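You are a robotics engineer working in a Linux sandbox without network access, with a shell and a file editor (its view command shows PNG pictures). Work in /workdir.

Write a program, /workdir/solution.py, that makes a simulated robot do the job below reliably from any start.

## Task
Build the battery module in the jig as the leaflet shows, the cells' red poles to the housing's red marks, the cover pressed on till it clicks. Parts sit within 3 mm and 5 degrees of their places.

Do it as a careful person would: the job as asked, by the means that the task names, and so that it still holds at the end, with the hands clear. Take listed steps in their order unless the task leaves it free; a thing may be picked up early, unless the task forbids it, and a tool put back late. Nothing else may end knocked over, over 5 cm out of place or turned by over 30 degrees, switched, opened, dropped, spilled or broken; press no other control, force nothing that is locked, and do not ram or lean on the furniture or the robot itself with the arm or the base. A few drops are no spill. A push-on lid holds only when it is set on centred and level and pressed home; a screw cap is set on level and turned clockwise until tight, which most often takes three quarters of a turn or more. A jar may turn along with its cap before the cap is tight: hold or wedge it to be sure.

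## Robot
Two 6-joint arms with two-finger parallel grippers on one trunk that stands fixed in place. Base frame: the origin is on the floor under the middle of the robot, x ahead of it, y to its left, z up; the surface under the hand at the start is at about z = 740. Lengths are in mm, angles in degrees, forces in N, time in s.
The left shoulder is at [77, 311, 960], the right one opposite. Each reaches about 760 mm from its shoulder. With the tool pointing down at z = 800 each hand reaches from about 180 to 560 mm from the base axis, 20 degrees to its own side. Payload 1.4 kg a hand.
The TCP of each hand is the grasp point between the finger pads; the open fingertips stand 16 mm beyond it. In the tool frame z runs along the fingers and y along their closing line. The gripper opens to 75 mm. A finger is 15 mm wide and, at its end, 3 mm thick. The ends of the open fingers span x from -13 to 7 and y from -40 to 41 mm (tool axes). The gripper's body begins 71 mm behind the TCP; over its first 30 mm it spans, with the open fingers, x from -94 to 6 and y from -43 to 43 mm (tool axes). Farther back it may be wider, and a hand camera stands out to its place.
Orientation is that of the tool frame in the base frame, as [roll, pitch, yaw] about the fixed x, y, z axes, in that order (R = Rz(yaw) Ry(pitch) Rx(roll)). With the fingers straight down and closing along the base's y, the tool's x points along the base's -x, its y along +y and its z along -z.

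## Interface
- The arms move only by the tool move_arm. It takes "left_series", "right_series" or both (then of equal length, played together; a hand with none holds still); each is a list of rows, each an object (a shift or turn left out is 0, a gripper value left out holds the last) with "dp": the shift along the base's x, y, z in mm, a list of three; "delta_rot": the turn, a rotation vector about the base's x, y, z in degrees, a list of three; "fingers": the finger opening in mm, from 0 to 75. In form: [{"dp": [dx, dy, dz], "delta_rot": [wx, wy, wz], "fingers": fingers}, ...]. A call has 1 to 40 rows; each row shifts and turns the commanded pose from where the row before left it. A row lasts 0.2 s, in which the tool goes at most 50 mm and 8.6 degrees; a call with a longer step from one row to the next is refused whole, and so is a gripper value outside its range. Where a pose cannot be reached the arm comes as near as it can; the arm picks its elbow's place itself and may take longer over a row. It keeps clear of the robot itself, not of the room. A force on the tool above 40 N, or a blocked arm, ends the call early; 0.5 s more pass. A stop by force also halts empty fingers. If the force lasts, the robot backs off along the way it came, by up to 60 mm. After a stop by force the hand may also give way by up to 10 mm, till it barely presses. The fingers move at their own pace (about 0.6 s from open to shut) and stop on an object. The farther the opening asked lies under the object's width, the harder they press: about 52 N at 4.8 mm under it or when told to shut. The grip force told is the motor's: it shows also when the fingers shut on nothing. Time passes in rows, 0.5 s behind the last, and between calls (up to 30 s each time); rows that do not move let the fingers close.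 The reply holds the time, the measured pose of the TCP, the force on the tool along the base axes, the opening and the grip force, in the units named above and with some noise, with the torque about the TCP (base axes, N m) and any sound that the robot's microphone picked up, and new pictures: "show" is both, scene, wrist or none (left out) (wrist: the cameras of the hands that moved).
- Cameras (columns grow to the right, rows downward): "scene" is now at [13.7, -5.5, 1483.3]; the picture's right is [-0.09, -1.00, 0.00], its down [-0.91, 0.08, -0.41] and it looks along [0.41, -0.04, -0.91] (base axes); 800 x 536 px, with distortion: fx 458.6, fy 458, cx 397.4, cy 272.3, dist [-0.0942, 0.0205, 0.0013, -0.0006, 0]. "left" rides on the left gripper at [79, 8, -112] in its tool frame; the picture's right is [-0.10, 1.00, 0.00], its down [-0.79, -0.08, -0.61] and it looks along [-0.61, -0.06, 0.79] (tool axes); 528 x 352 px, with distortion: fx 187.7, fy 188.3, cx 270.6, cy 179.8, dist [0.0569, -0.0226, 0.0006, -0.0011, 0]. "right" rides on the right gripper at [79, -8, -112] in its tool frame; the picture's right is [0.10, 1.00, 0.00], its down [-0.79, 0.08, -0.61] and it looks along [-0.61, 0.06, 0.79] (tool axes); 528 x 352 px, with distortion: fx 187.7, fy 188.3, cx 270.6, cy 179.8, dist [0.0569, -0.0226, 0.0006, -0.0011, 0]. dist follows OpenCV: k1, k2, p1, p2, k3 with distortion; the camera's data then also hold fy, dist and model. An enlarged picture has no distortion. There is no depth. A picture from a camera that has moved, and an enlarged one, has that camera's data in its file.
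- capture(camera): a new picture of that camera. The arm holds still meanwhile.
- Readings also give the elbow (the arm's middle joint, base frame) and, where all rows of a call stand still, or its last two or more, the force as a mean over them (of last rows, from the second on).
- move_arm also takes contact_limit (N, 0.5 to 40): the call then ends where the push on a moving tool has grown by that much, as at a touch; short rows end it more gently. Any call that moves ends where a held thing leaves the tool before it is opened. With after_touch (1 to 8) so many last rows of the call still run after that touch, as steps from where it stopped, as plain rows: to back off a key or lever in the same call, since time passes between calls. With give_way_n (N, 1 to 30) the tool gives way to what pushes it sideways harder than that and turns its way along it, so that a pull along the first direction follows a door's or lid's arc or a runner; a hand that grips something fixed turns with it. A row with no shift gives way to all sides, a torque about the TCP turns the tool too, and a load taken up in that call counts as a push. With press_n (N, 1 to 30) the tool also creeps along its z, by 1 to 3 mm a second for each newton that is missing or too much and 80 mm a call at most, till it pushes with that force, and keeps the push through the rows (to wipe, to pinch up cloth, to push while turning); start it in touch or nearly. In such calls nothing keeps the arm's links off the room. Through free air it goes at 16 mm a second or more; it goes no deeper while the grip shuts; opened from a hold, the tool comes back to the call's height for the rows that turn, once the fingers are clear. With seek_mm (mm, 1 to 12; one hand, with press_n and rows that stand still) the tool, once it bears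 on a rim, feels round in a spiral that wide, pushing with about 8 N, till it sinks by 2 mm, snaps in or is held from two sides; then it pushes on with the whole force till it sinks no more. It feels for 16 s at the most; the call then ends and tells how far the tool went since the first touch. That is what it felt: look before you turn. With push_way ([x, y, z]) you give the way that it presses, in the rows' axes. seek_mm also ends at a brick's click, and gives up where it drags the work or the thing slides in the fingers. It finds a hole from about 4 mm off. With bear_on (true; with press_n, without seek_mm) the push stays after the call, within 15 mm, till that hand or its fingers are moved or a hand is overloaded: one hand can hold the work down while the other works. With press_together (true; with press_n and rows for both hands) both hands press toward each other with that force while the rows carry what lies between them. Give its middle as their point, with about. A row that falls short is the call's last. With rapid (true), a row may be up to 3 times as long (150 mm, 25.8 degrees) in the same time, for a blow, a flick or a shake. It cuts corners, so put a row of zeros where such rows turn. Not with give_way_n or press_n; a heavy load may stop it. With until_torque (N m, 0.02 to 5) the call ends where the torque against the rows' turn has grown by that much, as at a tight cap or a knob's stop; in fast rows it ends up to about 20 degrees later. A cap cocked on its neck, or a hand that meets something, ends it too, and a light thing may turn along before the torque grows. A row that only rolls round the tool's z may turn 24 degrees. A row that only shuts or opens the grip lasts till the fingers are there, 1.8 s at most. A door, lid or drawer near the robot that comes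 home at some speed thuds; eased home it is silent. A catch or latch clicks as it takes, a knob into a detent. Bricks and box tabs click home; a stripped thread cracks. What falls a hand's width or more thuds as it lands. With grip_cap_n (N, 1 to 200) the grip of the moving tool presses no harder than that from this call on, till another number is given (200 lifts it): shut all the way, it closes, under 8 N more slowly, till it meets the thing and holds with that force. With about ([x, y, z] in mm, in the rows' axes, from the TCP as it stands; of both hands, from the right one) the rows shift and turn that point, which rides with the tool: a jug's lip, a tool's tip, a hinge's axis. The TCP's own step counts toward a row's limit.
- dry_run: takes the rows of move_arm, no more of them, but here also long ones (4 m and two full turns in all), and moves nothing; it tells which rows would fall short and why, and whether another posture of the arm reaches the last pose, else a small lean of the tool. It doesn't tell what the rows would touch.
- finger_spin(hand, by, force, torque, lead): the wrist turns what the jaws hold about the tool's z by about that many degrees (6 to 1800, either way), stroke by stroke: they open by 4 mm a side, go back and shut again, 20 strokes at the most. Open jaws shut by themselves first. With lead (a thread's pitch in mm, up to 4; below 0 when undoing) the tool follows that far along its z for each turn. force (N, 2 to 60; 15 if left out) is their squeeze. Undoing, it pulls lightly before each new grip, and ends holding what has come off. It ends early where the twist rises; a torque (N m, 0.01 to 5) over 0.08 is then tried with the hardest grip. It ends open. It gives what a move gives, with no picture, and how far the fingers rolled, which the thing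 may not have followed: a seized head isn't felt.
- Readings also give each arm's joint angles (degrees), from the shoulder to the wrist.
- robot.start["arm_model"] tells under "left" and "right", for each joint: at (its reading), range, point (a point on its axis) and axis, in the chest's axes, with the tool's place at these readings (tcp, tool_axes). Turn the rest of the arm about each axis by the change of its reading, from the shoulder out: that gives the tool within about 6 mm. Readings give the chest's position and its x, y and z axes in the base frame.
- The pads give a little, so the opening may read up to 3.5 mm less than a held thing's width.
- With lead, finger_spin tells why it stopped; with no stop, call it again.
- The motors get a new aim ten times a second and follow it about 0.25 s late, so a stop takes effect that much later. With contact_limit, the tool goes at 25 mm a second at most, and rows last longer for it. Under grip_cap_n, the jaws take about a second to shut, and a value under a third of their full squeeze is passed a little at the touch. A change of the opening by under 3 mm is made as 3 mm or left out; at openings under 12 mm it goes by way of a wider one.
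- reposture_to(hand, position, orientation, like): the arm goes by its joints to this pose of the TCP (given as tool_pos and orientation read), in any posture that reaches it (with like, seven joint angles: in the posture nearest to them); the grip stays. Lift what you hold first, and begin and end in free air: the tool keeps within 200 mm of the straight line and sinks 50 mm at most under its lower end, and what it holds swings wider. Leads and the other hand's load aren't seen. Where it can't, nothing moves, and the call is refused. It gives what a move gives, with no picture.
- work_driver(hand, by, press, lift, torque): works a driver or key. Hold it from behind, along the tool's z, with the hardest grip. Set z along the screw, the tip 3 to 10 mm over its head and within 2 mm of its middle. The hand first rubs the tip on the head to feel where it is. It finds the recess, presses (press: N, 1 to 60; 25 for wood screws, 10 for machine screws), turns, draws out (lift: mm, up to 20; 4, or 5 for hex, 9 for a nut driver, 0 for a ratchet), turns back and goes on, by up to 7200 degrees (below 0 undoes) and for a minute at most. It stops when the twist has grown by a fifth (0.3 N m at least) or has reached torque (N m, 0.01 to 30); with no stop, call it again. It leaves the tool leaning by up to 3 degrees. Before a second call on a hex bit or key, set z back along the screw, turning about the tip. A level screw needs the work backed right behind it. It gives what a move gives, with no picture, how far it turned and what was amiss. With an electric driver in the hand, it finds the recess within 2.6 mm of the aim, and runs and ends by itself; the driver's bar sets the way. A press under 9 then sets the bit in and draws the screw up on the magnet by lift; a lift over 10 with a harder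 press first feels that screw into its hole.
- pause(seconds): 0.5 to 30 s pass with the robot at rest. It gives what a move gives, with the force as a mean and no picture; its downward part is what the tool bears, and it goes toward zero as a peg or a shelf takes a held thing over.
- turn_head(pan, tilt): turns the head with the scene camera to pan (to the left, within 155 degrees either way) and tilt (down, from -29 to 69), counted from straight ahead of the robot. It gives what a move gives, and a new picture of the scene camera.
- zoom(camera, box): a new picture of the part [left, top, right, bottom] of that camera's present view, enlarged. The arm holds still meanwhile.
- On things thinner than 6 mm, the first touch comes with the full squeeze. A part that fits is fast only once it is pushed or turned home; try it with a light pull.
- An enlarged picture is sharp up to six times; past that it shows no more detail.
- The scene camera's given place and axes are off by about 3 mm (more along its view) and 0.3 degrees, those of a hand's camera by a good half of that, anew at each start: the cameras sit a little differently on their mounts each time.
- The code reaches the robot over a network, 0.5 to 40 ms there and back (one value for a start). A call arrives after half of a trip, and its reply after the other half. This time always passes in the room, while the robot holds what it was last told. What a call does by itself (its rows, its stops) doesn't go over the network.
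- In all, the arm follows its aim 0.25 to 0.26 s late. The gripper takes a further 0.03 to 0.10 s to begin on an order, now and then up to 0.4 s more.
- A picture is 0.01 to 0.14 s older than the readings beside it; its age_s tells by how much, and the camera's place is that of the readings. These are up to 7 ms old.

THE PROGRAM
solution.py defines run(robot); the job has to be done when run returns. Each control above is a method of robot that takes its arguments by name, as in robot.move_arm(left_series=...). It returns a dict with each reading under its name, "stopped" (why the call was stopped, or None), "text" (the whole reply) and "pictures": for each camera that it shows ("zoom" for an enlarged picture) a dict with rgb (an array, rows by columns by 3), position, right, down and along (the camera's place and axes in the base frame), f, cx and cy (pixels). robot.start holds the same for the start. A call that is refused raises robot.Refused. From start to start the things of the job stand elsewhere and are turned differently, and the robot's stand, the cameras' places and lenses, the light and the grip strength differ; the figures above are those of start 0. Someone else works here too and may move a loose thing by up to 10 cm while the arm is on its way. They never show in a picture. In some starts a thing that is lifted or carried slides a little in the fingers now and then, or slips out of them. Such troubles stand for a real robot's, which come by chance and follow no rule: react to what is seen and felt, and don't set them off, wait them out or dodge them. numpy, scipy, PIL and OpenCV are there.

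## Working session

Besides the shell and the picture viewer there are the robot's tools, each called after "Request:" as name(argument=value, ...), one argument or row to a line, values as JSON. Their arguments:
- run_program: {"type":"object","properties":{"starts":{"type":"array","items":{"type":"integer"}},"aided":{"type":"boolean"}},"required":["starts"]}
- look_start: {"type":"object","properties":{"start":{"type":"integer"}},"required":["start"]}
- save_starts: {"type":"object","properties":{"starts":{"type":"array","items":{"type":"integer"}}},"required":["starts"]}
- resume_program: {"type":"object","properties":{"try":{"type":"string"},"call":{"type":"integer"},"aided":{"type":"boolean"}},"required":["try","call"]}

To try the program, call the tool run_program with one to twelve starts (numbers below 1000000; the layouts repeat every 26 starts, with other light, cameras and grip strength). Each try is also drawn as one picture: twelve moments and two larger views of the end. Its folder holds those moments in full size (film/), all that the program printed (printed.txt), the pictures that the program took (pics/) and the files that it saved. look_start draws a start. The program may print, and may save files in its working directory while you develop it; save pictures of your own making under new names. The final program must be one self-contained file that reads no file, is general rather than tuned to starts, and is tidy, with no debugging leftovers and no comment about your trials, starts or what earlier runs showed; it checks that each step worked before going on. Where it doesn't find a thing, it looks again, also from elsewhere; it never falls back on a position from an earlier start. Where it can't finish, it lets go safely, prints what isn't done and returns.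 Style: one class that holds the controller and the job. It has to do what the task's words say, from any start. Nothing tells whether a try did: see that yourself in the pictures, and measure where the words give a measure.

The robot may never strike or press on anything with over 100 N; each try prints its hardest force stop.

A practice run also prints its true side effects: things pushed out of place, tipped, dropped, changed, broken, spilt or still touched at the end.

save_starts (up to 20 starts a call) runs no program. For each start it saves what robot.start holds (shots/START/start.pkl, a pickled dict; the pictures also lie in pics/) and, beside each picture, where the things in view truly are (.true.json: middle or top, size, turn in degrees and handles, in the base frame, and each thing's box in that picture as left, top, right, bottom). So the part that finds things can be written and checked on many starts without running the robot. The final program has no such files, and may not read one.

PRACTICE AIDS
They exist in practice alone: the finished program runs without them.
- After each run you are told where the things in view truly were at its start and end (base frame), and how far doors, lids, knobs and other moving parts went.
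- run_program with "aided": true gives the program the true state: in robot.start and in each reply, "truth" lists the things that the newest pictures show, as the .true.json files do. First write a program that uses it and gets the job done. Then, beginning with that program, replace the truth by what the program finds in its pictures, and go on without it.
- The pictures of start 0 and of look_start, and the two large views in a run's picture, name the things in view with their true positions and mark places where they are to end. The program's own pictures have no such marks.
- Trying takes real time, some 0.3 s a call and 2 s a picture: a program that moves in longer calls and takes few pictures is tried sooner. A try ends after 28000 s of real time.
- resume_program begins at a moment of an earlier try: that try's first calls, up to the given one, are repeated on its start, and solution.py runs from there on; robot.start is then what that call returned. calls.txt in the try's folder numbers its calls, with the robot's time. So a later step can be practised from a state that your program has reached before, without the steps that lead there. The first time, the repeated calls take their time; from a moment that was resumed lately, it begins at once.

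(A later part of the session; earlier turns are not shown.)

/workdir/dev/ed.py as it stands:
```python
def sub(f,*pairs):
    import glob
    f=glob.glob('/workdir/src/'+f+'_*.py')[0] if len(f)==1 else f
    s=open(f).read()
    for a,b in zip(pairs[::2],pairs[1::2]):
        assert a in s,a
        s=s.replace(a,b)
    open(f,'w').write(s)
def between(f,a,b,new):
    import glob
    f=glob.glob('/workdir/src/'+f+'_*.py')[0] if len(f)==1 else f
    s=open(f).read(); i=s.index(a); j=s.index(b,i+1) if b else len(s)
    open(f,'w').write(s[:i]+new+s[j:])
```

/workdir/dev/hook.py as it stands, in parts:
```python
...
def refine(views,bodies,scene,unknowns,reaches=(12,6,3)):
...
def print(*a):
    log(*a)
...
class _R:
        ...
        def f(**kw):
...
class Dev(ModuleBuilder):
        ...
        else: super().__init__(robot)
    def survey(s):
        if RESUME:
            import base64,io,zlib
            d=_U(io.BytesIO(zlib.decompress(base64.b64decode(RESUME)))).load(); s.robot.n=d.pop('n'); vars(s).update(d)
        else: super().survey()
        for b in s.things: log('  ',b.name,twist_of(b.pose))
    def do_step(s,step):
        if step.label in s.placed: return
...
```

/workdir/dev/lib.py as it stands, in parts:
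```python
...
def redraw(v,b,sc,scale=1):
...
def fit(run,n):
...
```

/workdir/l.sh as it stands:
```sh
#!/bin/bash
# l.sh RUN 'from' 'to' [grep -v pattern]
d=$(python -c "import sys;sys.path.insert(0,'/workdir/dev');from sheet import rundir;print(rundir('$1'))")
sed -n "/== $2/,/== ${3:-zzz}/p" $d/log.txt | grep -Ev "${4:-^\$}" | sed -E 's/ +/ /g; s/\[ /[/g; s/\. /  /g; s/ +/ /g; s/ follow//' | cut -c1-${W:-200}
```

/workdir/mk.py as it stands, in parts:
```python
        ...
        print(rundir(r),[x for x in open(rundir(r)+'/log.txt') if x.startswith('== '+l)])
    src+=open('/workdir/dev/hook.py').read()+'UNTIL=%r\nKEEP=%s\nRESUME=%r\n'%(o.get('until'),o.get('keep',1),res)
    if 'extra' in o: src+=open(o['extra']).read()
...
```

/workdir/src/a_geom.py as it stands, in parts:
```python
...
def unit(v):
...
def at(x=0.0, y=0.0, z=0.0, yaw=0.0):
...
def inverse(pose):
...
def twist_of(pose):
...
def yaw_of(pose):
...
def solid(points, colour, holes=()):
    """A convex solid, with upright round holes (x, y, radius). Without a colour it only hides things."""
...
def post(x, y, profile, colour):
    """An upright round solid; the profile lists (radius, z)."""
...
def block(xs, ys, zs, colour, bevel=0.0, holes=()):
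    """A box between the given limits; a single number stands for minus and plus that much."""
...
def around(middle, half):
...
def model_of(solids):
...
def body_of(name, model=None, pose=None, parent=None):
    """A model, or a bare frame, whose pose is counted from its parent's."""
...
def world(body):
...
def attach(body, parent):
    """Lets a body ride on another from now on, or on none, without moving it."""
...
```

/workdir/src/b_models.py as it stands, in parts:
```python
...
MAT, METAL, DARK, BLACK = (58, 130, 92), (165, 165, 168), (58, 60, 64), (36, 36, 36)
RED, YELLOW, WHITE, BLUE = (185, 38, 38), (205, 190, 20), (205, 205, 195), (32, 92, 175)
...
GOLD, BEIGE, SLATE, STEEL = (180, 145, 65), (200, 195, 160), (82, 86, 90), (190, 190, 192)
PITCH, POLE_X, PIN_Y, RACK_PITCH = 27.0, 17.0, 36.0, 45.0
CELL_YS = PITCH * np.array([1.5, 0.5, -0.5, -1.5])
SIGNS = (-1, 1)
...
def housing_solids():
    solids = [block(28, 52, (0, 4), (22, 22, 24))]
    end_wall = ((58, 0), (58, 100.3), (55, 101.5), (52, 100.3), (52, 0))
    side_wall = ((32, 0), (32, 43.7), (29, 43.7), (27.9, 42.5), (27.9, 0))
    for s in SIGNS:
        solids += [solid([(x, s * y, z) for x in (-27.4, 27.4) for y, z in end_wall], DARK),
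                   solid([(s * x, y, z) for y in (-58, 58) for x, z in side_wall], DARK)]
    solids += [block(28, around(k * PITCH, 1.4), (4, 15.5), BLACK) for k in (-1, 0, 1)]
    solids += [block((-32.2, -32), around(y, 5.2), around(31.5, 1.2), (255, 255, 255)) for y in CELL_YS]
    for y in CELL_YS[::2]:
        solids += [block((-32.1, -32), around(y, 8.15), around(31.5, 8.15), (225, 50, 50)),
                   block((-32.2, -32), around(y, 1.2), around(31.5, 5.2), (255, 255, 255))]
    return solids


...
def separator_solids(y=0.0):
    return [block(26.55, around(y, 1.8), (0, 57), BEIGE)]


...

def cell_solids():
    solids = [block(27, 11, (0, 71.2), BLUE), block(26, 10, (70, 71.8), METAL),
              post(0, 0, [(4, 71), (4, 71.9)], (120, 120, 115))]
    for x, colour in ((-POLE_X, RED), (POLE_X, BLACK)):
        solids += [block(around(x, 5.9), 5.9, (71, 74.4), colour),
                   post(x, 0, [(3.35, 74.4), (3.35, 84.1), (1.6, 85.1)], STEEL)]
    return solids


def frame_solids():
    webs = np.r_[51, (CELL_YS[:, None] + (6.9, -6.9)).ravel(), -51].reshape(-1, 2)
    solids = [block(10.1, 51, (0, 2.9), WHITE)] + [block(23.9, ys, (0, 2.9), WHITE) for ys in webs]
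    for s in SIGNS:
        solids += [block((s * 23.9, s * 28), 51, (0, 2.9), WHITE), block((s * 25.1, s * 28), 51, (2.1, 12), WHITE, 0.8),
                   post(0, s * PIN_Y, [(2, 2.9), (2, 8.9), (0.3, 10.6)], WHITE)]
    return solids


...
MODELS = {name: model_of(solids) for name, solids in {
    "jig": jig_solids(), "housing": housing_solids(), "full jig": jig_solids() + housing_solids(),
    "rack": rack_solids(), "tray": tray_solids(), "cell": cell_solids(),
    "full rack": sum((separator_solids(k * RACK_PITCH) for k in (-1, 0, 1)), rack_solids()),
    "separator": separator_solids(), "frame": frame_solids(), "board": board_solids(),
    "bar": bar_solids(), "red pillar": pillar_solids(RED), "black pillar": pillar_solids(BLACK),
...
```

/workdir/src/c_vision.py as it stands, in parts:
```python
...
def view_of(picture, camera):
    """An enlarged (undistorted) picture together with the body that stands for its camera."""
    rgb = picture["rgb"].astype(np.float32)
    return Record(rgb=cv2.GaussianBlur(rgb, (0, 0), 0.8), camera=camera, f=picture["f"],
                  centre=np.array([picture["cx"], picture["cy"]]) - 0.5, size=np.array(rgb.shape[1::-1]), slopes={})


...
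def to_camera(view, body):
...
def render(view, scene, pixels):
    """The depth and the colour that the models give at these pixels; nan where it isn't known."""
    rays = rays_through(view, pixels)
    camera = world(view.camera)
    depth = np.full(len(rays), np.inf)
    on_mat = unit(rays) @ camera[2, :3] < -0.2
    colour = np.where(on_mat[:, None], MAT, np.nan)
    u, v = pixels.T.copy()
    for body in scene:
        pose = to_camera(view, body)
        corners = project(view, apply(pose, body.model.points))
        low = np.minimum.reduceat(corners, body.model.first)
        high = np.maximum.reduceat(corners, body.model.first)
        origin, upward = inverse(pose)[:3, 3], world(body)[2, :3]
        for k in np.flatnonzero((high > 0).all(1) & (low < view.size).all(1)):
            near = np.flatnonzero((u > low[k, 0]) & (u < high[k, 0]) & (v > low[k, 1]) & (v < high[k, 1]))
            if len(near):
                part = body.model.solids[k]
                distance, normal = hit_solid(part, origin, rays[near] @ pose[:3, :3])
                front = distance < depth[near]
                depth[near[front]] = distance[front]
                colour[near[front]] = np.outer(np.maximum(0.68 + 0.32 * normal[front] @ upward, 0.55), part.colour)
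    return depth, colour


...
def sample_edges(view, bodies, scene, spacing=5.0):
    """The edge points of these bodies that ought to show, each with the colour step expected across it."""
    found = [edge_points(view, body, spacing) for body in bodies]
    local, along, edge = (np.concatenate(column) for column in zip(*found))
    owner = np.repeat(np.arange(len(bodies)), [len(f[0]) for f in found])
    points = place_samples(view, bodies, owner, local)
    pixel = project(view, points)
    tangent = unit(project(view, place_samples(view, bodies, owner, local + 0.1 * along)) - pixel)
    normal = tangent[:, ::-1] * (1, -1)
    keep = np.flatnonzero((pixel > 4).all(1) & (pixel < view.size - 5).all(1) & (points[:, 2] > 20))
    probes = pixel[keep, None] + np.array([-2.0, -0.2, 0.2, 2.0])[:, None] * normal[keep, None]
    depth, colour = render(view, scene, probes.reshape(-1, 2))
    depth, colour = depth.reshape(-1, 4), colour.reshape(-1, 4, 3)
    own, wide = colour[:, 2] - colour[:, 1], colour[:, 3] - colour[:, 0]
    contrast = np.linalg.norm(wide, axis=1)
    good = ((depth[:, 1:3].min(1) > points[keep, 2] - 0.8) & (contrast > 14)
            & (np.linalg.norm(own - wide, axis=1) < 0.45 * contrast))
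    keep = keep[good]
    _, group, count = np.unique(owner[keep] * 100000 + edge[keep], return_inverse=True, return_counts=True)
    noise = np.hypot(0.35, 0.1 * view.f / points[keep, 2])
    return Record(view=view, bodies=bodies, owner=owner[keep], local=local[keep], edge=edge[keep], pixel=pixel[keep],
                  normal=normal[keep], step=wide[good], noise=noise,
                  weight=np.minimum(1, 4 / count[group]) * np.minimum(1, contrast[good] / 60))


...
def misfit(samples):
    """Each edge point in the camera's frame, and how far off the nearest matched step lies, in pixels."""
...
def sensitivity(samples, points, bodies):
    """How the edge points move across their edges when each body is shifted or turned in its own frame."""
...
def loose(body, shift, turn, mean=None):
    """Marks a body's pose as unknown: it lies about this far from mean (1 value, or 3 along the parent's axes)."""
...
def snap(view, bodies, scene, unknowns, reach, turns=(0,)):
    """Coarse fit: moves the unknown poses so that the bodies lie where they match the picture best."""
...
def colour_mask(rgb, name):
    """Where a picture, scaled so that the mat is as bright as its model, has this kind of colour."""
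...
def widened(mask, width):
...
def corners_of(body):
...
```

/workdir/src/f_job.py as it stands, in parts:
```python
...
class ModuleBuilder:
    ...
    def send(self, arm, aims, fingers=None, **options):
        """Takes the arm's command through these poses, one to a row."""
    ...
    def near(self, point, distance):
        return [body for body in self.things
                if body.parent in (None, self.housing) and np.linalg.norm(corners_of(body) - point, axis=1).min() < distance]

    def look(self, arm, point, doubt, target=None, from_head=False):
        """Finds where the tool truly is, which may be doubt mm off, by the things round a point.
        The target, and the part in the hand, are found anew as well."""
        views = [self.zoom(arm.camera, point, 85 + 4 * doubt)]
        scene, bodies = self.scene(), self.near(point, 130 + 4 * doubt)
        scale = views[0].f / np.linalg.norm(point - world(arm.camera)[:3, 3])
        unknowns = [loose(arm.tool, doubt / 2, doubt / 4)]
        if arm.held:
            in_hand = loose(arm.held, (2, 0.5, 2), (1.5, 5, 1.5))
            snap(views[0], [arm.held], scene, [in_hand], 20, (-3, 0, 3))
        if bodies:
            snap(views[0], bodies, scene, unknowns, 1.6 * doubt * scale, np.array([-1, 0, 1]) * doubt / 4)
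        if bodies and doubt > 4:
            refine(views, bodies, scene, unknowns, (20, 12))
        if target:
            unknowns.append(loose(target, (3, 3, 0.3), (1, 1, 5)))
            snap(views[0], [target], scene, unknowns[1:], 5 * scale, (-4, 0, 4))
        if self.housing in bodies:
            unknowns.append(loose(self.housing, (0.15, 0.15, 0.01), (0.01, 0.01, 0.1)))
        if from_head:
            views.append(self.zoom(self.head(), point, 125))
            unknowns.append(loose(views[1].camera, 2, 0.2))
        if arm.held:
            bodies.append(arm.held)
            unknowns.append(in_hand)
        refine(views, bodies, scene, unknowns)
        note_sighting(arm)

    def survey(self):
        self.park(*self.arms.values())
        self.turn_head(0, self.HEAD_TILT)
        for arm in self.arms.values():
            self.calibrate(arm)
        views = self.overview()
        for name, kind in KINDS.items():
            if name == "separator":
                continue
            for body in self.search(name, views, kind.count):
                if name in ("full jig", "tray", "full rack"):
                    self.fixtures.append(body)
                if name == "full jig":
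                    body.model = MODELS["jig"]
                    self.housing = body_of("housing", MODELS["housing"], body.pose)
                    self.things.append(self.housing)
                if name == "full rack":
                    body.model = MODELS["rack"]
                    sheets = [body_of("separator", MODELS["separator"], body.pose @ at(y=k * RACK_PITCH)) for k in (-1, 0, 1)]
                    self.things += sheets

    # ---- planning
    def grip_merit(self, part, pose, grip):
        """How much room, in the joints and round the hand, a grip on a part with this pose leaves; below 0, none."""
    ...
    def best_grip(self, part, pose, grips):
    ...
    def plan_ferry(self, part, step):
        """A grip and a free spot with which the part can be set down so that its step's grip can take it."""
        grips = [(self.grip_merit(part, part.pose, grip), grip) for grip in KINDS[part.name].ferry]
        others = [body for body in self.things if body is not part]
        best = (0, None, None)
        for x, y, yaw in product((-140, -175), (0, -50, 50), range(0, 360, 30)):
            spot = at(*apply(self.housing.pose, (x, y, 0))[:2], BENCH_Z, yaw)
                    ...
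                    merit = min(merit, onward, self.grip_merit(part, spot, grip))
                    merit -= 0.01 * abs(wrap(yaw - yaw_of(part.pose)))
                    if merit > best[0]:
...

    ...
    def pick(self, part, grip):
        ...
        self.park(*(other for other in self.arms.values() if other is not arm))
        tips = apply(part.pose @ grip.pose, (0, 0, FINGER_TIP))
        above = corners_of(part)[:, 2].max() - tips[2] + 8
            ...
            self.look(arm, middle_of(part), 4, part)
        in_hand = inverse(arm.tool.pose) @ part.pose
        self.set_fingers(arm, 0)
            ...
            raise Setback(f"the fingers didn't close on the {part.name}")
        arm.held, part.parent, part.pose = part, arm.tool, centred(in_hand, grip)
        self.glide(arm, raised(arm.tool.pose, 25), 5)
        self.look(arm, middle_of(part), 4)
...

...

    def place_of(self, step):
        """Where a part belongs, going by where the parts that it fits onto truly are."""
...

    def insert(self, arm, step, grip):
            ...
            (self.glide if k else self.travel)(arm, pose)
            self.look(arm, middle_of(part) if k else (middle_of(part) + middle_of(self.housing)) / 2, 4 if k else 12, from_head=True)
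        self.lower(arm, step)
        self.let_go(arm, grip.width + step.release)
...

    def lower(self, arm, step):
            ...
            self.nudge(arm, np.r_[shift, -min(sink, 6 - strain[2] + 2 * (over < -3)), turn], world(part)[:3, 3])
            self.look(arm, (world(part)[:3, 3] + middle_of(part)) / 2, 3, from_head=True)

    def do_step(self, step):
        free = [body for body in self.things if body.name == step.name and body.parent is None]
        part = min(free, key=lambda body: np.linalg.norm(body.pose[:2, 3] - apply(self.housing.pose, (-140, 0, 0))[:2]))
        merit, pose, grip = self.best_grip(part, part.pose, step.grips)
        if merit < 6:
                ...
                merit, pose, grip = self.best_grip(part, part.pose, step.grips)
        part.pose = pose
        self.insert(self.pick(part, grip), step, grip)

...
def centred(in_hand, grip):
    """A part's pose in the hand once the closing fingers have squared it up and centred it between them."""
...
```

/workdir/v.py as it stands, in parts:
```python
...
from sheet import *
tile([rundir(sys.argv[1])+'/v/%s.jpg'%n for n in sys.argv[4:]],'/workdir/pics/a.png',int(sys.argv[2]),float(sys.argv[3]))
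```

```bash
cd /workdir && python - <<'E'
import sys; sys.path.insert(0,'dev')
from ed import *
sub('b',"around(y, 1.8), (0, 57), BEIGE","around(y, 1.8), (0, 57.7), BEIGE")
sub('c',"""    rgb = picture["rgb"].astype(np.float32)
    return Record(rgb=cv2.GaussianBlur(rgb, (0, 0), 0.8), camera=camera, f=picture["f"],
""","""    rgb = cv2.GaussianBlur(picture["rgb"].astype(np.float32), (0, 0), 0.8)
    mat = widened(~widened(~colour_mask(rgb, "green"), 3), 25) | (camera.name == "scene")
    return Record(rgb=rgb, mat=mat, camera=camera, f=picture["f"],
""",
"""    on_mat = unit(rays) @ camera[2, :3] < -0.2
""","""    on_mat = (unit(rays) @ camera[2, :3] < -0.2) & view.mat.T[tuple(np.clip(pixels, 0, view.size - 1).astype(int).T)]
""")
sub('f',"""        return [body for body in self.things
                if body.parent in (None, self.housing) and np.linalg.norm(corners_of(body) - point, axis=1).min() < distance]
""","""        return [body for body in self.standing() if np.linalg.norm(corners_of(body) - point, axis=1).min() < distance]

    def standing(self):
        return [body for body in self.things if all(body is not arm.held for arm in self.arms.values())]
""",
"""            unknowns.append(loose(target, (3, 3, 0.3), (1, 1, 5)))
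            snap(views[0], [target], scene, unknowns[1:], 5 * scale, (-4, 0, 4))
""","""            in_rack = target.parent in self.fixtures
            play = np.array([(2, 0.3, 0.1), (2, 0.1, 0.15)] if in_rack else [(3, 3, 0.2), (0.5, 0.5, 5)])
            unknowns.append(loose(target, *play * min(1, doubt / 10)))
            snap(views[0], [target], scene, unknowns[1:], 5 * scale, (-4, 0, 4))
""",
"""                    sheets = [body_of("separator", MODELS["separator"], body.pose @ at(y=k * RACK_PITCH)) for k in (-1, 0, 1)]
                    self.things += sheets
""","""                    self.things += [body_of("separator", MODELS["separator"], at(y=k * RACK_PITCH), body) for k in (-1, 0, 1)]
""",
"part.pose @ grip.pose","world(part) @ grip.pose",
"in_hand = inverse(arm.tool.pose) @ part.pose","in_hand = inverse(arm.tool.pose) @ world(part)",
"self.grip_merit(part, part.pose, grip)","self.grip_merit(part, world(part), grip)",
"yaw_of(part.pose)","yaw_of(world(part))",
"self.best_grip(part, part.pose, step.grips)","self.best_grip(part, world(part), step.grips)",
"body.parent is None]","body.parent is not self.housing]",
"np.linalg.norm(body.pose[:2, 3] - apply","np.linalg.norm(world(body)[:2, 3] - apply",
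"        part.pose = pose\n","        part.pose = inverse(world(part.parent)) @ pose\n",
)
sub('dev/hook.py',"""s.robot.n=d.pop('n'); vars(s).update(d)
""","""s.robot.n=d.pop('n'); vars(s).update(d)
            for b in s.things:
                if b.name=='separator' and b.parent is None: attach(b,[f for f in s.fixtures if 'rack' in f.name][0])
""")
E
python mk.py dev "until=board" "from=15:separator 1"
```

```text
unused tilt_of
/workdir/runs/015_start0 ['== separator 1 call 380 t 227\n']
```

Request:
resume_program(
  try="runs/015_start0",
  call=380,
)

```text
start 0: the program ran to its end; ended at 426 s after 89 calls; force stops 0; side effects: none; picture: runs/016_start0/film.png
truly, at the start (base frame, mm): prismatic cell middle [519.0, 278.0, 783.0], turned -116.0 degrees; prismatic cell middle [395.0, 202.0, 783.0], turned -117.0 degrees; prismatic cell middle [371.0, 62.0, 783.0], turned -69.0 degrees; prismatic cell middle [461.0, 120.0, 783.0], turned -109.0 degrees; cell separator middle [620.0, 231.0, 777.0], turned -90.0 degrees; cell separator middle [620.0, 184.0, 777.0], turned -90.0 degrees; cell separator middle [620.0, 139.0, 777.0], turned -90.0 degrees; pole frame middle [630.0, -196.0, 746.0], turned -92.0 degrees; sense board middle [529.0, -245.0, 762.0], turned -90.0 degrees; bus bar middle [490.0, -237.0, 757.0], turned -91.0 degrees; bus bar middle [479.0, -295.0, 757.0], turned -90.0 degrees; bus bar middle [482.0, -361.0, 757.0], turned -93.0 degrees; red terminal pillar middle [529.0, -330.0, 764.0], turned -90.0 degrees; black terminal pillar middle [529.0, -380.0, 764.0], turned -90.0 degrees; vented cover middle [693.0, -406.0, 777.0], turned -74.0 degrees
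truly, at the end (base frame, mm): prismatic cell middle [515.0, -63.0, 795.0], turned -90.0 degrees; prismatic cell middle [515.0, -36.0, 795.0], turned 90.0 degrees; prismatic cell middle [515.0, -9.0, 795.0], turned -90.0 degrees; prismatic cell middle [515.0, -90.0, 795.0], turned 90.0 degrees; cell separator middle [620.0, 231.0, 777.0], turned -90.0 degrees; cell separator middle [620.0, 184.0, 777.0], turned -90.0 degrees; cell separator middle [514.0, -22.0, 793.0], turned -90.0 degrees; pole frame middle [630.0, -196.0, 746.0], turned -92.0 degrees; sense board middle [529.0, -245.0, 762.0], turned -90.0 degrees; bus bar middle [490.0, -237.0, 757.0], turned -91.0 degrees; bus bar middle [479.0, -295.0, 757.0], turned -90.0 degrees; bus bar middle [482.0, -361.0, 757.0], turned -93.0 degrees; red terminal pillar middle [529.0, -330.0, 764.0], turned -90.0 degrees; black terminal pillar middle [529.0, -380.0, 764.0], turned -90.0 degrees; vented cover middle [693.0, -406.0, 777.0], turned -74.0 degrees; four-cell housing middle [515.0, -50.0, 799.0], turned -90.0 degrees
Traceback (most recent call last):
  File "solution.py", line 1307, in run
    try: d.build()
         ~~~~~~~^^
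  File "solution.py", line 1220, in build
    self.do_step(step)
    ~~~~~~~~~~~~^^^^^^
  File "solution.py", line 1303, in do_step
    return super().do_step(step)
           ~~~~~~~~~~~~~~~^^^^^^
  File "solution.py", line 1215, in do_step
    self.insert(self.pick(part, grip), step, grip)
                ~~~~~~~~~^^^^^^^^^^^^
  File "solution.py", line 1118, in pick
    raise Setback(f"the {part.name} is no longer where it was seen")
<run_path>.Setback: the separator is no longer where it was seen
```

```bash
cd /workdir && W=150 ./l.sh 16 'separator 1' zzz '^ +c[0-9]' | sed -E 's/(full|hous|cell):[0-9.]+\/[0-9]+ //g'
```

```text
== separator 1 call 381 t 161
 #1 look sepa:0.90/41 sepa:0.17/59 sepa:0.14/65 | tool[0.6 -2.1 1.1 -0.7 1 -1.1] sepa[-0.5 -0.1 0 1.5 0 -0 ]
 approach [-1 0.7 -47.8 2.7 -1.9 1.1]
 #2 look sepa:0.79/38 sepa:0.23/66 sepa:0.09/34 | tool[0.4 2 0.2 -0.1 -0.2 0.7]
 approach [-0.9 0.5 -21.6 0.9 0.3 0.2]
 #3 look sepa:0.48/29 sepa:0.31/62 sepa:0.35/23 | sepa[0.4 0 0 1.2 0 -0 ]
 approach [1.3 -1.5 -3.9 1.4 0 -0.1]
 #4 look sepa:0.48/29 sepa:0.30/53 sepa:0.39/18 |
 approach [0.8 -1.2 1 1.5 0.1 -0.1]
 #5 look sepa:0.15/61 sepa:0.07/29 sepa*:0.91/22 | tool[0.3 0.1 -1.2 0.2 0.4 -0 ]
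 #6 look tray:0.40/25 fram:0.95/132 sepa*:0.64/11 | tool[-1.4 -2.3 
 lower [5.2 1 -84.9 -0.6 0.2 1.6] over 24.9 strain [0 0 0 0 0 0.] [0.3, -0.4, 2.6]
 #7 look sepa*:0.58/12 | tool[-1.5 -0.9 0.1 -0.2 -0.3 -0.2]
 lower [0.1 4.7 -78.9 0.3 0.9 0.7] over 18.9 strain [0.8 -1.2 -0.1 -0.1 -0.2 0 ] [-7.3, 7.0, -1.1]
 #8 look sepa*:0.59/17 |
 lower [-1.7 0.6 -75.2 0.1 0.6 0.2] over 15.2 strain [0.8 -0.2 0.9 -0.1 -0.2 0 ] [-3.4, 1.4, 0.3]
 #9 look sepa*:0.50/16 |
 lower [-0.4 0.1 -70 0.1 0.3 -0.3] over 10.0 strain [0.3 -0.2 0.4 -0.1 -0.1 0.1] [-3.9, 2.8, 1.5]
 #10 look sepa*:0.56/16 |
 lower [-0.5 -0.2 -68 0.1 0.2 -0.3] over 8.0 strain [0.3 0.1 0.6 0 -0 0.2] [-1.1, -0.1, 1.9]
 #11 look sepa*:0.67/15 |
 lower [0.3 -1.7 -64.1 0 -0 -0.5] over 4.1 strain [-0.1 0.6 -0.1 0 -0 0.1] [0.6, -1.5, 2.6]
 #12 look sepa*:0.73/15 | tool[0.2 0.9 0.2 0 -0 0 ]
 lower [-0.6 -1.7 -62.6 0.1 -0.1 -0.6] over 2.6 strain [0.2 0.4 -0.1 -0 -0 0.1] [-2.9, 3.6, 0.3]
 #13 look sepa*:0.73/15 | tool[0.6 0.6 -0.2 -0 -0.1 0 ]
 lower [-0.7 -1.6 -61 0.1 -0.1 -0.6] over 1.0 strain [0.2 1 -0 0.1 0.1 0 ] [-2.4, 3.0, 2.2]
 #14 look sepa*:0.69/16 | tool[0.8 0.9 -0.1 0.1 0.1 0.2]
 lower [-1.2 -1.2 -59.5 -0 -0.2 -0.6] over -0.5 strain [0.5 0.7 -0.9 0.1 0.1 -0.2] [-6.8, 7.9, -0.2]
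 #15 look sepa*:0.50/16 |
 lower [-0.8 -0.6 -59.3 -0.1 -0.1 -0.4] over -0.7 strain [0.5 0.5 -0.3 0.1 0.1 -0.3] [-1.6, 1.3, 0.1]
 #16 look sepa*:0.40/25 | sepa[0.1 0.1 -0 2.4 0.1 -1.3]
 lower [0.1 0.6 -59.1 2.6 -0.3 0.4] over -0.9 strain [0.1 -0.2 -0.3 0.1 0.1 -0.3] [1.2, -0.9, 2.6]
 #17 look sepa*:0.37/19 | sepa[0.3 -0.4 -0.5 -2.2 -1.1 -0.1]
 lower [-1 3.5 -58.3 0.4 1.5 -1.2] over -1.7 strain [1.2 -2.6 -0.5 -0.9 -0.5 -0.3] [-6.1, 6.9, -0.6]
 #18 look sepa*:0.40/20 | tool[-1.4 -1.8 0.2 -0.1 -0.1 -0.3] sepa[0
 lower [-0.6 3.1 -57.8 0.2 3.2 -1.2] over -2.2 strain [2.4 -2.1 -0.1 -0.4 -1 0.7] [-6.9, 6.3, -1.0]
 #19 look sepa*:0.45/20 | sepa[-1.2 0.1 -0.1 -0.2 2.1 0.8]
 lower [-2.6 1.4 -59.5 -0.1 -0.7 -0.6] over -0.5 strain [4 -2.2 1 -0.8 -1.2 1 ] [-6.4, 6.1, 0.1]
 #20 look sepa*:0.42/19 | tool[-0.2 -0.8 -0.4 0.1 0.1 -0.1]
 lower [-0.8 0.7 -57.2 -0.7 -1 -0 ] over -2.8 strain [2.9 -1.9 -0.3 -0.6 -0.7 0.7] [1.2, -1.1, 1.5]
 #21 look sepa*:0.56/18 | tool[0.4 0.1 -1.2 0.2 0.1 -0.1]
 lower [3.5 -0.7 -50.4 -0.8 -1.6 0.2] over -9.6 strain [-0 -1.5 -5.2 -0.7 0.4 0.5] [7.4, -7.0, 0.2]
 #22 look sepa*:0.56/18 | tool[-0.2 0.8 0.2 -0.2 -0.4 0.4]
 lower [2.8 -0.2 -44.9 -0.4 -0.7 0.4] over -15.1 strain [-1.6 -2.6 -3 -0.5 0.8 0 ] [4.4, -3.6, 0.6]
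 #23 look sepa*:0.55/20 | tool[-0.6 -1.3 1.1 -0.1 -0.2 -0.3]
 lower [0.5 0.5 -40.6 -0.3 -0.3 0.5] over -19.4 strain [-1.1 -1.8 -0.6 -0.6 0.5 0.4] [-1.1, 0.2, 2.4]
 #24 look sepa*:0.64/22 |
 lower [-1 0.6 -33 -0.2 -0.1 0.5] over -27.0 strain [-0.4 -2.2 -0.2 -0.7 0.3 0.4] [-1.0, 0.1, 2.5]
 #25 look sepa*:0.82/22 | tool[0.5 0.5 0 -0 -0.1 0.2]
 lower [-0.7 0 -25.6 -0.3 -0.3 0.4] over -34.4 strain [-0.6 -2.6 0.2 -0.7 0.3 0.3] [-0.4, -0.4, 1.9]
 #26 look sepa*:0.86/21 |
 lower [-0.5 -0.2 -21.5 -0.2 -0.4 0.4] over -38.5 strain [0.1 -2 -0.2 -0.7 0.3 0.4] [-0.3, 1.2, 2.6]
 #27 look sepa:0.56/45 | tool[-0.7 0.3 -1.5 0 0.5 -0.2] sepa[-0.3 0
 placed [0.1 0.3 21.5 0.3 0.4 -1.5]
== separator 2 call 463 t 250
 #28 look sepa:0.89/37 sepa:0.16/57 | tool[0.7 -1 1 0 0 0.1] sepa[-0.4 -0.1 0 1.8 -0 0 ]
 approach [2.4 -0.4 -44.7 2 -1 -0.5]
 #29 look sepa:0.70/43 sepa:0.07/67 | tool[0.1 2.4 -0.1 -0 -0.1 0.4]
 approach [-2.2 -0.4 -21.4 0.9 0.6 0.2]
 #30 look sepa:0.36/33 sepa:0.05/61 | sepa[-0.1 -0.1 -0 -1.1 -0 0 ]
Traceback (most recent call last):
 File "solution.py", line 1307, in run
 try: d.build()
 ~~~~~~~^^
 File "solution.py", line 1220, in build
 self.do_step(step)
 ~~~~~~~~~~~~^^^^^^
 File "solution.py", line 1303, in do_step
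 return super().do_step(step)
 ~~~~~~~~~~~~~~~^^^^^^
 File "solution.py", line 1215, in do_step
 self.insert(self.pick(part, grip), step, grip)
 ~~~~~~~~~^^^^^^^^^^^^
 File "solution.py", line 1118, in pick
 raise Setback(f"the {part.name} is no longer where it was seen")
<run_path>.Setback: the separator is no longer where it was seen

real 256.6824896335602
```

```bash
cd /workdir && cat > dev/show.py <<'E'
"""show.py RUN scale n[:view[:x0,y0,x1,y1]] ... -> pics/a.png (redrawn with the present models)"""
from lib import *
run,scale=sys.argv[1],float(sys.argv[2]); ims=[]
for a in sys.argv[3:]:
    a=a.split(':'); vs,b,sc,u=fit(run,int(a[0])); v=vs[int(a[1]) if len(a)>1 and a[1] else 0]
    if not hasattr(v,'mat'): v.mat=np.ones(v.rgb.shape[:2],bool)
    im=redraw(v,b,sc,scale)
    if v.camera.name!='scene': im=im[::-1,::-1]
    if len(a)>2:
        x0,y0,x1,y1=[int(float(t)*scale) for t in a[2].split(',')]; im=im[y0:y1,x0:x1]
    im=np.ascontiguousarray((255*(im/255)**.8).astype(np.uint8)); cv2.putText(im,a[0],(3,15),0,.5,(255,255,0)); ims.append(im)
h=max(i.shape[0] for i in ims); cv2.imwrite('/workdir/pics/a.png',np.hstack([np.pad(i,((0,h-i.shape[0]),(0,3),(0,0))) for i in ims])[...,::-1])
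E
python dev/show.py 16 2.2 30:0:190,20,330,330 10:0:190,20,330,330 15:0:190,20,330,330 17:0:190,20,330,330 26:0:190,20,330,330
```

```text
(no output)
```

View /workdir/pics/a.png

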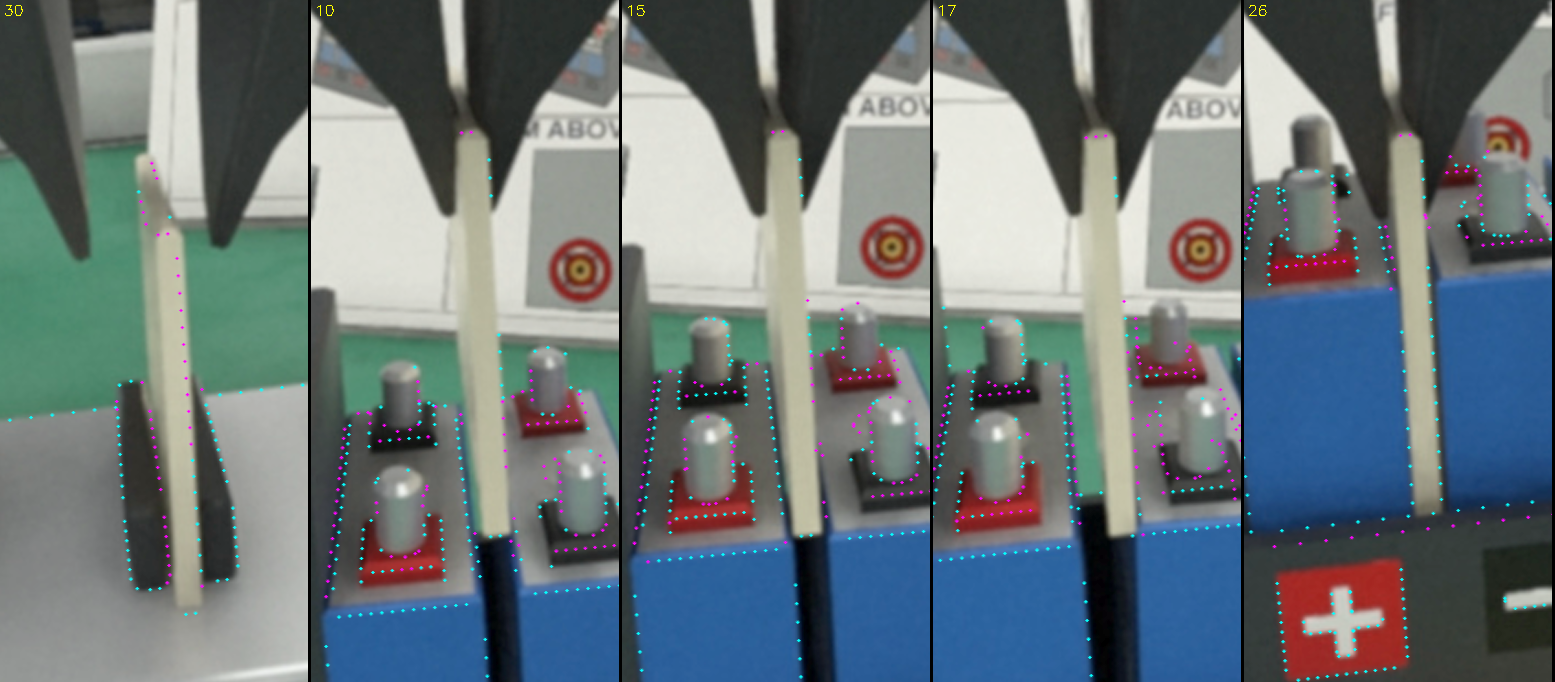

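```bash
cd /workdir && python - <<'E'
import sys; sys.path.insert(0,'dev')
from ed import *
sub('c',"(depth[:, 1:3].min(1) > points[keep, 2] - 0.8)","(depth[:, 1:3].max(1) > points[keep, 2] - 0.4)")
sub('dev/lib.py',"""astype(np.float32)
    return vs""","""astype(np.float32)
    for v in vs: v.mat=widened(~widened(~colour_mask(v.rgb, "green"), 3), 25) | (v.camera.name == "scene")
    return vs""")
E
cat > dev/refit.py <<'E'
from lib import *
def refit(makers,P,fits,reaches=(6,4,3,3),prior=.7,free=(1,1)):
    """makers: model name -> f(Record(params)); fits: [(run,n)]"""
    F=[]
    for r,n in fits:
        vs,b,sc,u=fit(r,n)
        for x in sc: x.key=[k for k,m in MODELS.items() if m is x.model][0]
        U=[loose(x.body,2,1) for x in u if x.body.name in('tool','scene')]
        for x in b:
            if x.shown>15 and x.key not in('jig',):
                held=x.parent is not None and x.parent.name=='tool'
                U.append(loose(x,(1,.3,1),1) if held else loose(x,(free[0],free[0],.1),(.5,.2,free[1]) if x.key in('cell','separator') else (.05,.05,free[1])))
        F.append((vs,b,sc,U))
    names=list(P); p0=np.array([P[k] for k in names],float); p=p0.copy()
    mk=lambda p:{k:model_of(f(Record(**dict(zip(names,p))))) for k,f in makers.items()}
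    for reach in reaches:
        M=mk(p); dV=[{k:(m.points-M[k].points)/.01 for k,m in mk(p+.01*e).items()} for e in np.eye(len(p))]
        H=np.eye(len(p))/prior**2; g=(p0-p)/prior**2; sup={}
        for vs,b,sc,U in F:
            for x in sc: x.model=M.get(x.key,x.model)
            SS=refine(vs,b,sc,U,(reach,)); n6=6*len(U); A=np.zeros((n6+len(p),)*2); a=np.zeros(len(A))
            for x in b: sup.setdefault(x.key,[]).append((x.support*x.shown,x.shown))
            for k,u in enumerate(U): A[6*k:6*k+6,6*k:6*k+6]=u.firmness; a[6*k:6*k+6]=u.firmness@twist_of(inverse(u.body.pose)@u.mean)
            for s in SS:
                if not len(s.pixel): continue
                J=np.zeros((len(s.pixel),len(p))); pts,gap=misfit(s)
                pull=np.c_[s.normal,-(s.normal*pts[:,:2]).sum(1)/pts[:,2]]*s.view.f/pts[:,2:]
                for o,x in enumerate(s.bodies):
                    m=s.owner==o
                    if not m.any() or x.key not in M: continue
                    e=x.model.edges[s.edge[m]]; A0,B0=x.model.points[e[:,0]],x.model.points[e[:,1]]
                    t=(np.linalg.norm(s.local[m]-A0,axis=1)/np.linalg.norm(B0-A0,axis=1))[:,None]
                    way=pull[m]@to_camera(s.view,x)[:3,:3]
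                    for j,d in enumerate(dV): J[m,j]=((d[x.key][e[:,0]]*(1-t)+d[x.key][e[:,1]]*t)*way).sum(1)
                R=np.hstack([sensitivity(s,pts,[u.body for u in U]),J]); noise=np.hypot(s.noise,reach*.6/3)
                w=s.weight*np.maximum(0,1-(gap/(3.5*noise))**2)**2/noise**2
                A+=R.T@(R*w[:,None]); a+=R.T@(gap*w)
            K=A[n6:,:n6]@np.linalg.inv(A[:n6,:n6]); H+=A[n6:,n6:]-K@A[:n6,n6:]; g+=a[n6:]-K@a[:n6]
        C=np.linalg.inv(H); p=p+C@g
        print(reach,{k:round(np.sum(v,0)[0]/max(1,np.sum(v,0)[1]),2).item() for k,v in sup.items() if k in M})
    print(' '.join('%s=%.2f%s'%(n,v,'?'*int(s>.15)) for n,v,s in zip(names,p,np.sqrt(np.diag(C)))))
    return F
def showF(F,items,scale=2):
    ims=[]
    for k,box in items:
        vs,b,sc,U=F[k]; im=redraw(vs[0],b,sc,scale)[::-1,::-1]; x0,y0,x1,y1=[int(t*scale) for t in box]; ims.append((255*(im[y0:y1,x0:x1]/255)**.8).astype(np.uint8))
    h=max(i.shape[0] for i in ims); cv2.imwrite('/workdir/pics/a.png',np.hstack([np.pad(i,((0,h-i.shape[0]),(0,3),(0,0))) for i in ims])[...,::-1])
E
cat > dev/r1.py <<'E'
from refit import *
def cell(p):
    solids = [block(p.hx, p.hy, (0, p.h), BLUE), block(p.lx, p.ly, (60, p.h+.1), METAL),
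              post(0, 0, [(p.vr, 60), (p.vr, p.h+.2)], (120, 120, 115))]
    for x, colour in ((-POLE_X, RED), (POLE_X, BLACK)):
        solids += [block(around(x, p.b), p.b, (60, p.bh), colour),
                   post(x, 0, [(p.r, p.bh), (p.r, p.ph), (p.r2, 85)], STEEL)]
    return solids
def housing(p):
    solids = [block(28, 52, (0, 4), (22, 22, 24))]
    end_wall = ((p.ey, 0), (p.ey, p.eh), (55, p.eh2), (p.ei, p.eh), (p.ei, 0))
    side_wall = ((32, 0), (32, p.sh), (p.si+1.1, p.sh), (p.si, p.sh-1.2), (p.si, 0))
    for s in SIGNS:
        solids += [solid([(x, s * y, z) for x in (-p.ex, p.ex) for y, z in end_wall], DARK),
                   solid([(s * x, y, z) for y in (-p.sy, p.sy) for x, z in side_wall], DARK)]
    solids += [block(28, around(k * PITCH, 1.4), (4, 15.5), BLACK) for k in (-1, 0, 1)]
    solids += [block((-32.2, -32), around(y, p.ml), around(p.mz, p.mw), (255, 255, 255)) for y in CELL_YS]
    for y in CELL_YS[::2]:
        solids += [block((-32.1, -32), around(y, p.mr), around(p.mz, p.mr), (225, 50, 50)),
                   block((-32.2, -32), around(y, p.mw), around(p.mz, p.ml), (255, 255, 255))]
    return solids
P=dict(hx=27,hy=11,h=71.8,lx=26.3,ly=10.3,vr=4,b=5.9,bh=74.4,r=3.35,ph=84.1,r2=1.6, sx=26.55,st=1.8,sz=57.7,
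 ey=58,eh=100.3,eh2=101.5,ei=52,sh=43.7,si=27.9,ex=27.4,sy=58,ml=5.2,mz=31.5,mw=1.2,mr=8.15)
F=refit({'cell':cell,'separator':lambda p:[block(p.sx,p.st,(0,p.sz),BEIGE)],'housing':housing},P,[(16,n) for n in (10,26,1,2,5,6,8,22,27,28)]+[(15,n) for n in (1,2,4,6,7,9,10,12,14,15,17,21,25,28,29,31,33,35,37,40,45,50)]+[(13,n) for n in (25,28,30,35,40,45,50)])
showF(F,[(0,(130,100,400,350)),(1,(130,0,400,350)),(19,(100,50,400,350))])
E
python dev/r1.py
```

```text
6 {'housing': 0.89, 'cell': 0.75, 'separator': 0.69}
4 {'housing': 0.9, 'cell': 0.76, 'separator': 0.72}
3 {'housing': 0.9, 'cell': 0.77, 'separator': 0.77}
3 {'housing': 0.9, 'cell': 0.77, 'separator': 0.78}
hx=27.19 hy=10.99 h=71.43 lx=25.94 ly=10.14 vr=3.99 b=5.95 bh=74.30 r=3.39 ph=83.89 r2=2.01 sx=26.97 st=1.85 sz=57.83 ey=58.02 eh=100.29 eh2=101.50? ei=52.00 sh=43.61 si=27.72 ex=27.42 sy=57.99 ml=5.12 mz=31.20 mw=1.13 mr=8.11
```

View /workdir/pics/a.png

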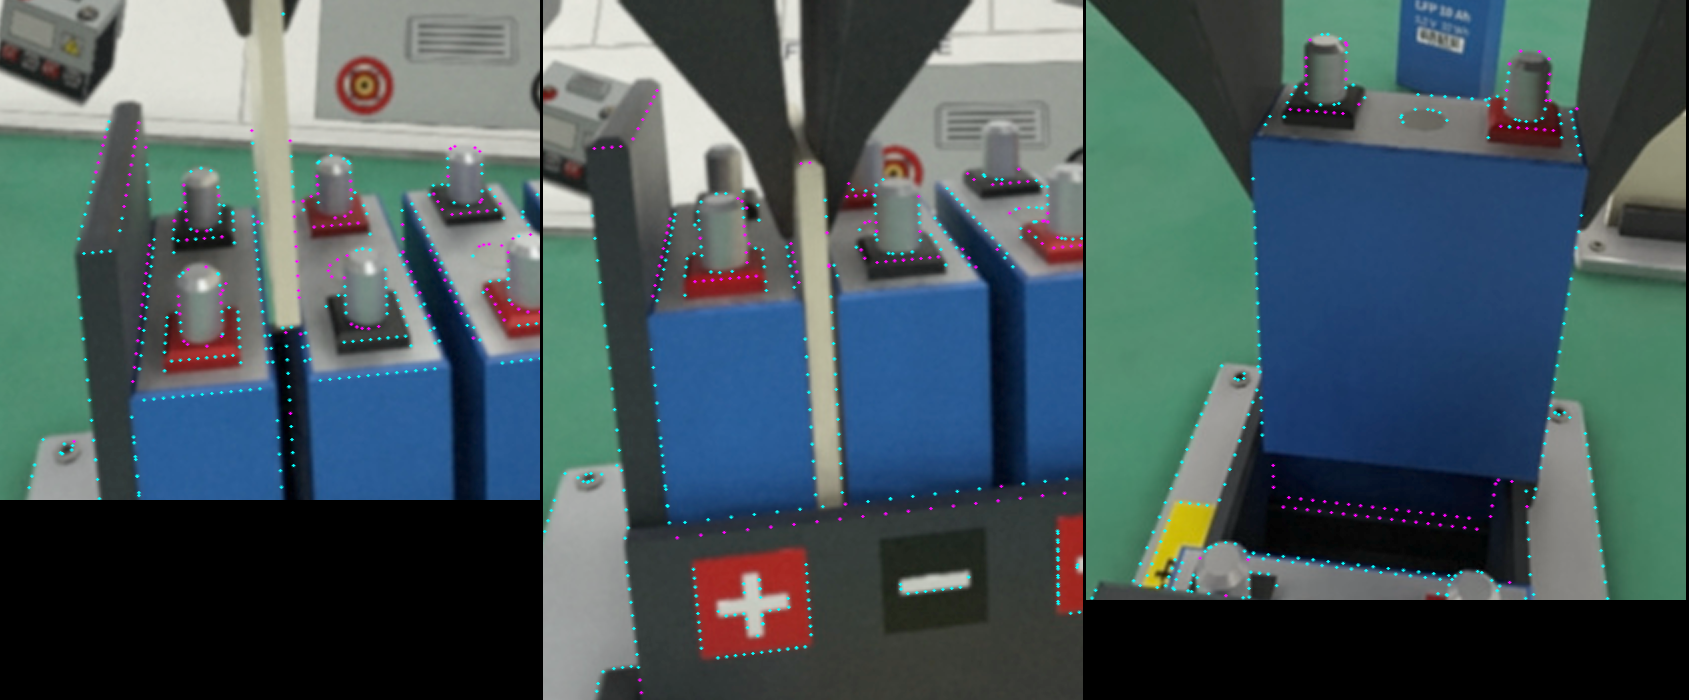

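```bash
cd /workdir && sed -i 's/block(p.lx, p.ly, (60, p.h+.1), METAL)/block(p.hx-.02, p.hy-.02, (60, p.h+.02), METAL)/; s/h=71.8,lx=26.3,ly=10.3,/h=71.8,/' dev/r1.py && python dev/r1.py
```

```text
6 {'housing': 0.88, 'cell': 0.52, 'separator': 0.69}
4 {'housing': 0.9, 'cell': 0.59, 'separator': 0.72}
3 {'housing': 0.9, 'cell': 0.65, 'separator': 0.77}
3 {'housing': 0.9, 'cell': 0.69, 'separator': 0.78}
hx=27.00 hy=10.46 h=71.24 vr=4.07 b=5.94 bh=74.28 r=3.38 ph=83.93 r2=1.71 sx=27.03 st=1.82 sz=57.81 ey=58.02 eh=100.20 eh2=100.24 ei=52.01 sh=43.57 si=27.68 ex=27.42 sy=57.99 ml=5.12 mz=31.21 mw=1.13 mr=8.11
```

```bash
cd /workdir && sed -i 's/block(p.hx-.02, p.hy-.02, (60, p.h+.02), METAL)/block(p.lx, p.ly, (60, p.h+.02), METAL)/; s/h=71.8,/h=71.6,lx=26.1,ly=10.1,bv=.9,bb=.5,/; s/(0, p.h), BLUE)/(0, p.h), BLUE, p.bv)/; s/(60, p.bh), colour)/(60, p.bh), colour, p.bb)/; s/(p.r, p.bh)/(p.r, p.bh-1)/' dev/r1.py && python dev/r1.py
```

```text
6 {'housing': 0.89, 'cell': 0.8, 'separator': 0.69}
4 {'housing': 0.9, 'cell': 0.8, 'separator': 0.72}
3 {'housing': 0.9, 'cell': 0.8, 'separator': 0.77}
3 {'housing': 0.9, 'cell': 0.8, 'separator': 0.77}
hx=27.17 hy=11.05 h=71.60 lx=25.97 ly=10.14 bv=0.56 bb=0.58 vr=3.94 b=6.01 bh=74.37 r=3.53 ph=83.57 r2=2.17 sx=26.97 st=1.84 sz=57.82 ey=58.02 eh=100.17 eh2=101.50? ei=51.99 sh=43.55 si=27.72 ex=27.43 sy=57.99 ml=5.13 mz=31.16 mw=1.13 mr=8.11
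```

```bash
cd /workdir && python - <<'E'
import sys; sys.path.insert(0,'dev')
from ed import *
between('b',"def cell_solids","def frame_solids",'''def cell_solids():
    solids = [block(27.1, 11, (0, 71.6), BLUE, 0.55), block(26, 10.1, (70, 71.65), METAL),
              post(0, 0, [(4, 71), (4, 71.8)], (120, 120, 115))]
    for x, colour in ((-POLE_X, RED), (POLE_X, BLACK)):
        solids += [block(around(x, 6), 6, (70, 74.4), colour, 0.6),
                   post(x, 0, [(3.5, 73.4), (3.5, 83.6), (2.2, 85)], STEEL)]
    return solids


''')
sub('b',"block(26.55, around(y, 1.8), (0, 57.7)","block(26.8, around(y, 1.8), (0, 57.8)","31.5, ","31.2, ",
"(32, 43.7), (29, 43.7), (27.9, 42.5), (27.9, 0)","(32, 43.6), (28.8, 43.6), (27.7, 42.4), (27.7, 0)","8.15","8.1","5.2)","5.1)","around(y, 1.2)","around(y, 1.15)","31.2, 1.2)","31.2, 1.15)")
sub('f',"def look(self, arm, point, doubt, target=None, from_head=False):","def look(self, arm, point, doubt, target=None, from_head=False, mates=()):",
"""        if from_head:
""","""        unknowns += [loose(mate, (0.2, 0.2, 0.02), (0.3, 0.05, 0.2)) for mate in mates]
        if from_head:
""",
"""/ 2, 3, from_head=True)
""","""/ 2, 3, from_head=True, mates=self.mates_of(step))
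""",
"""4 if k else 12, from_head=True)
""","""4 if k else 12, from_head=True, mates=self.mates_of(step))
""",
"""    def place_of(self""","""    def mates_of(self, step):
        return [self.placed[label] for label in step.on]

    def place_of(self""",
"""            in_hand = loose(arm.held, (2, 0.5, 2), (1.5, 5, 1.5))
""","""            in_hand = loose(arm.held, (2, 0.5, 2), (0.8, 5, 0.8), centred(arm.held.pose, arm.grip))
""",
"""        arm.held, part.parent, part.pose = part, arm.tool, centred(in_hand, grip)
""","""        arm.held, arm.grip, part.parent, part.pose = part, grip, arm.tool, centred(in_hand, grip)
""")
sub('dev/hook.py',"""    def survey(s):
""","""    def send(s,arm,aims,fingers=None,**o):
        try: super().send(arm,aims,fingers,**o)
        finally:
            with open('moves.pkl','ab') as f: pickle.dump(dict(n=s.robot.n,side=arm.side,aims=aims,read=arm.read,F=s.reply[arm.side+'_ft_force'],T=s.reply[arm.side+'_torque'],q=s.reply[arm.side+'_joint angles'],who=[sys._getframe(k).f_code.co_name for k in (1,2,3)],clock=s.reply['clock']),f)
    def survey(s):
""")
E
grep -n "31\.2" src/b_models.py; python mk.py dev "until=board" "from=16:separator 2"
```

```text
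39:    solids += [block((-32.2, -32), around(y, 5.1), around(31.2, 1.15), (255, 255, 255)) for y in CELL_YS]
41:        solids += [block((-32.1, -32), around(y, 8.1), around(31.2, 8.1), (225, 50, 50)),
42:                   block((-32.2, -32), around(y, 1.15), around(31.2, 5.1), (255, 255, 255))]
unused tilt_of
/workdir/runs/016_start0 ['== separator 2 call 463 t 250\n']
```

Request:
resume_program(
  try="runs/016_start0",
  call=463,
)

```text
start 0: the program ran to its end; ended at 568 s after 203 calls; force stops 0; side effects: none; picture: runs/017_start0/film.png
truly, at the start (base frame, mm): prismatic cell middle [519.0, 278.0, 783.0], turned -116.0 degrees; prismatic cell middle [395.0, 202.0, 783.0], turned -117.0 degrees; prismatic cell middle [371.0, 62.0, 783.0], turned -69.0 degrees; prismatic cell middle [461.0, 120.0, 783.0], turned -109.0 degrees; cell separator middle [620.0, 231.0, 777.0], turned -90.0 degrees; cell separator middle [620.0, 184.0, 777.0], turned -90.0 degrees; cell separator middle [620.0, 139.0, 777.0], turned -90.0 degrees; pole frame middle [630.0, -196.0, 746.0], turned -92.0 degrees; sense board middle [529.0, -245.0, 762.0], turned -90.0 degrees; bus bar middle [490.0, -237.0, 757.0], turned -91.0 degrees; bus bar middle [479.0, -295.0, 757.0], turned -90.0 degrees; bus bar middle [482.0, -361.0, 757.0], turned -93.0 degrees; red terminal pillar middle [529.0, -330.0, 764.0], turned -90.0 degrees; black terminal pillar middle [529.0, -380.0, 764.0], turned -90.0 degrees; vented cover middle [693.0, -406.0, 777.0], turned -74.0 degrees
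truly, at the end (base frame, mm): prismatic cell middle [515.0, -64.0, 795.0], turned -90.0 degrees; prismatic cell middle [515.0, -37.0, 795.0], turned 90.0 degrees; prismatic cell middle [514.0, -10.0, 795.0], turned -90.0 degrees; prismatic cell middle [515.0, -91.0, 795.0], turned 90.0 degrees; cell separator middle [514.0, -78.0, 793.0], turned -90.0 degrees; cell separator middle [514.0, -51.0, 793.0], turned -90.0 degrees; cell separator middle [514.0, -23.0, 793.0], turned -91.0 degrees; pole frame middle [515.0, -50.0, 830.0], turned 90.0 degrees; sense board middle [529.0, -245.0, 762.0], turned -90.0 degrees; bus bar middle [490.0, -237.0, 757.0], turned -91.0 degrees; bus bar middle [479.0, -295.0, 757.0], turned -90.0 degrees; bus bar middle [482.0, -361.0, 757.0], turned -93.0 degrees; red terminal pillar middle [529.0, -330.0, 764.0], turned -90.0 degrees; black terminal pillar middle [529.0, -380.0, 764.0], turned -90.0 degrees; vented cover middle [693.0, -406.0, 777.0], turned -74.0 degrees
```

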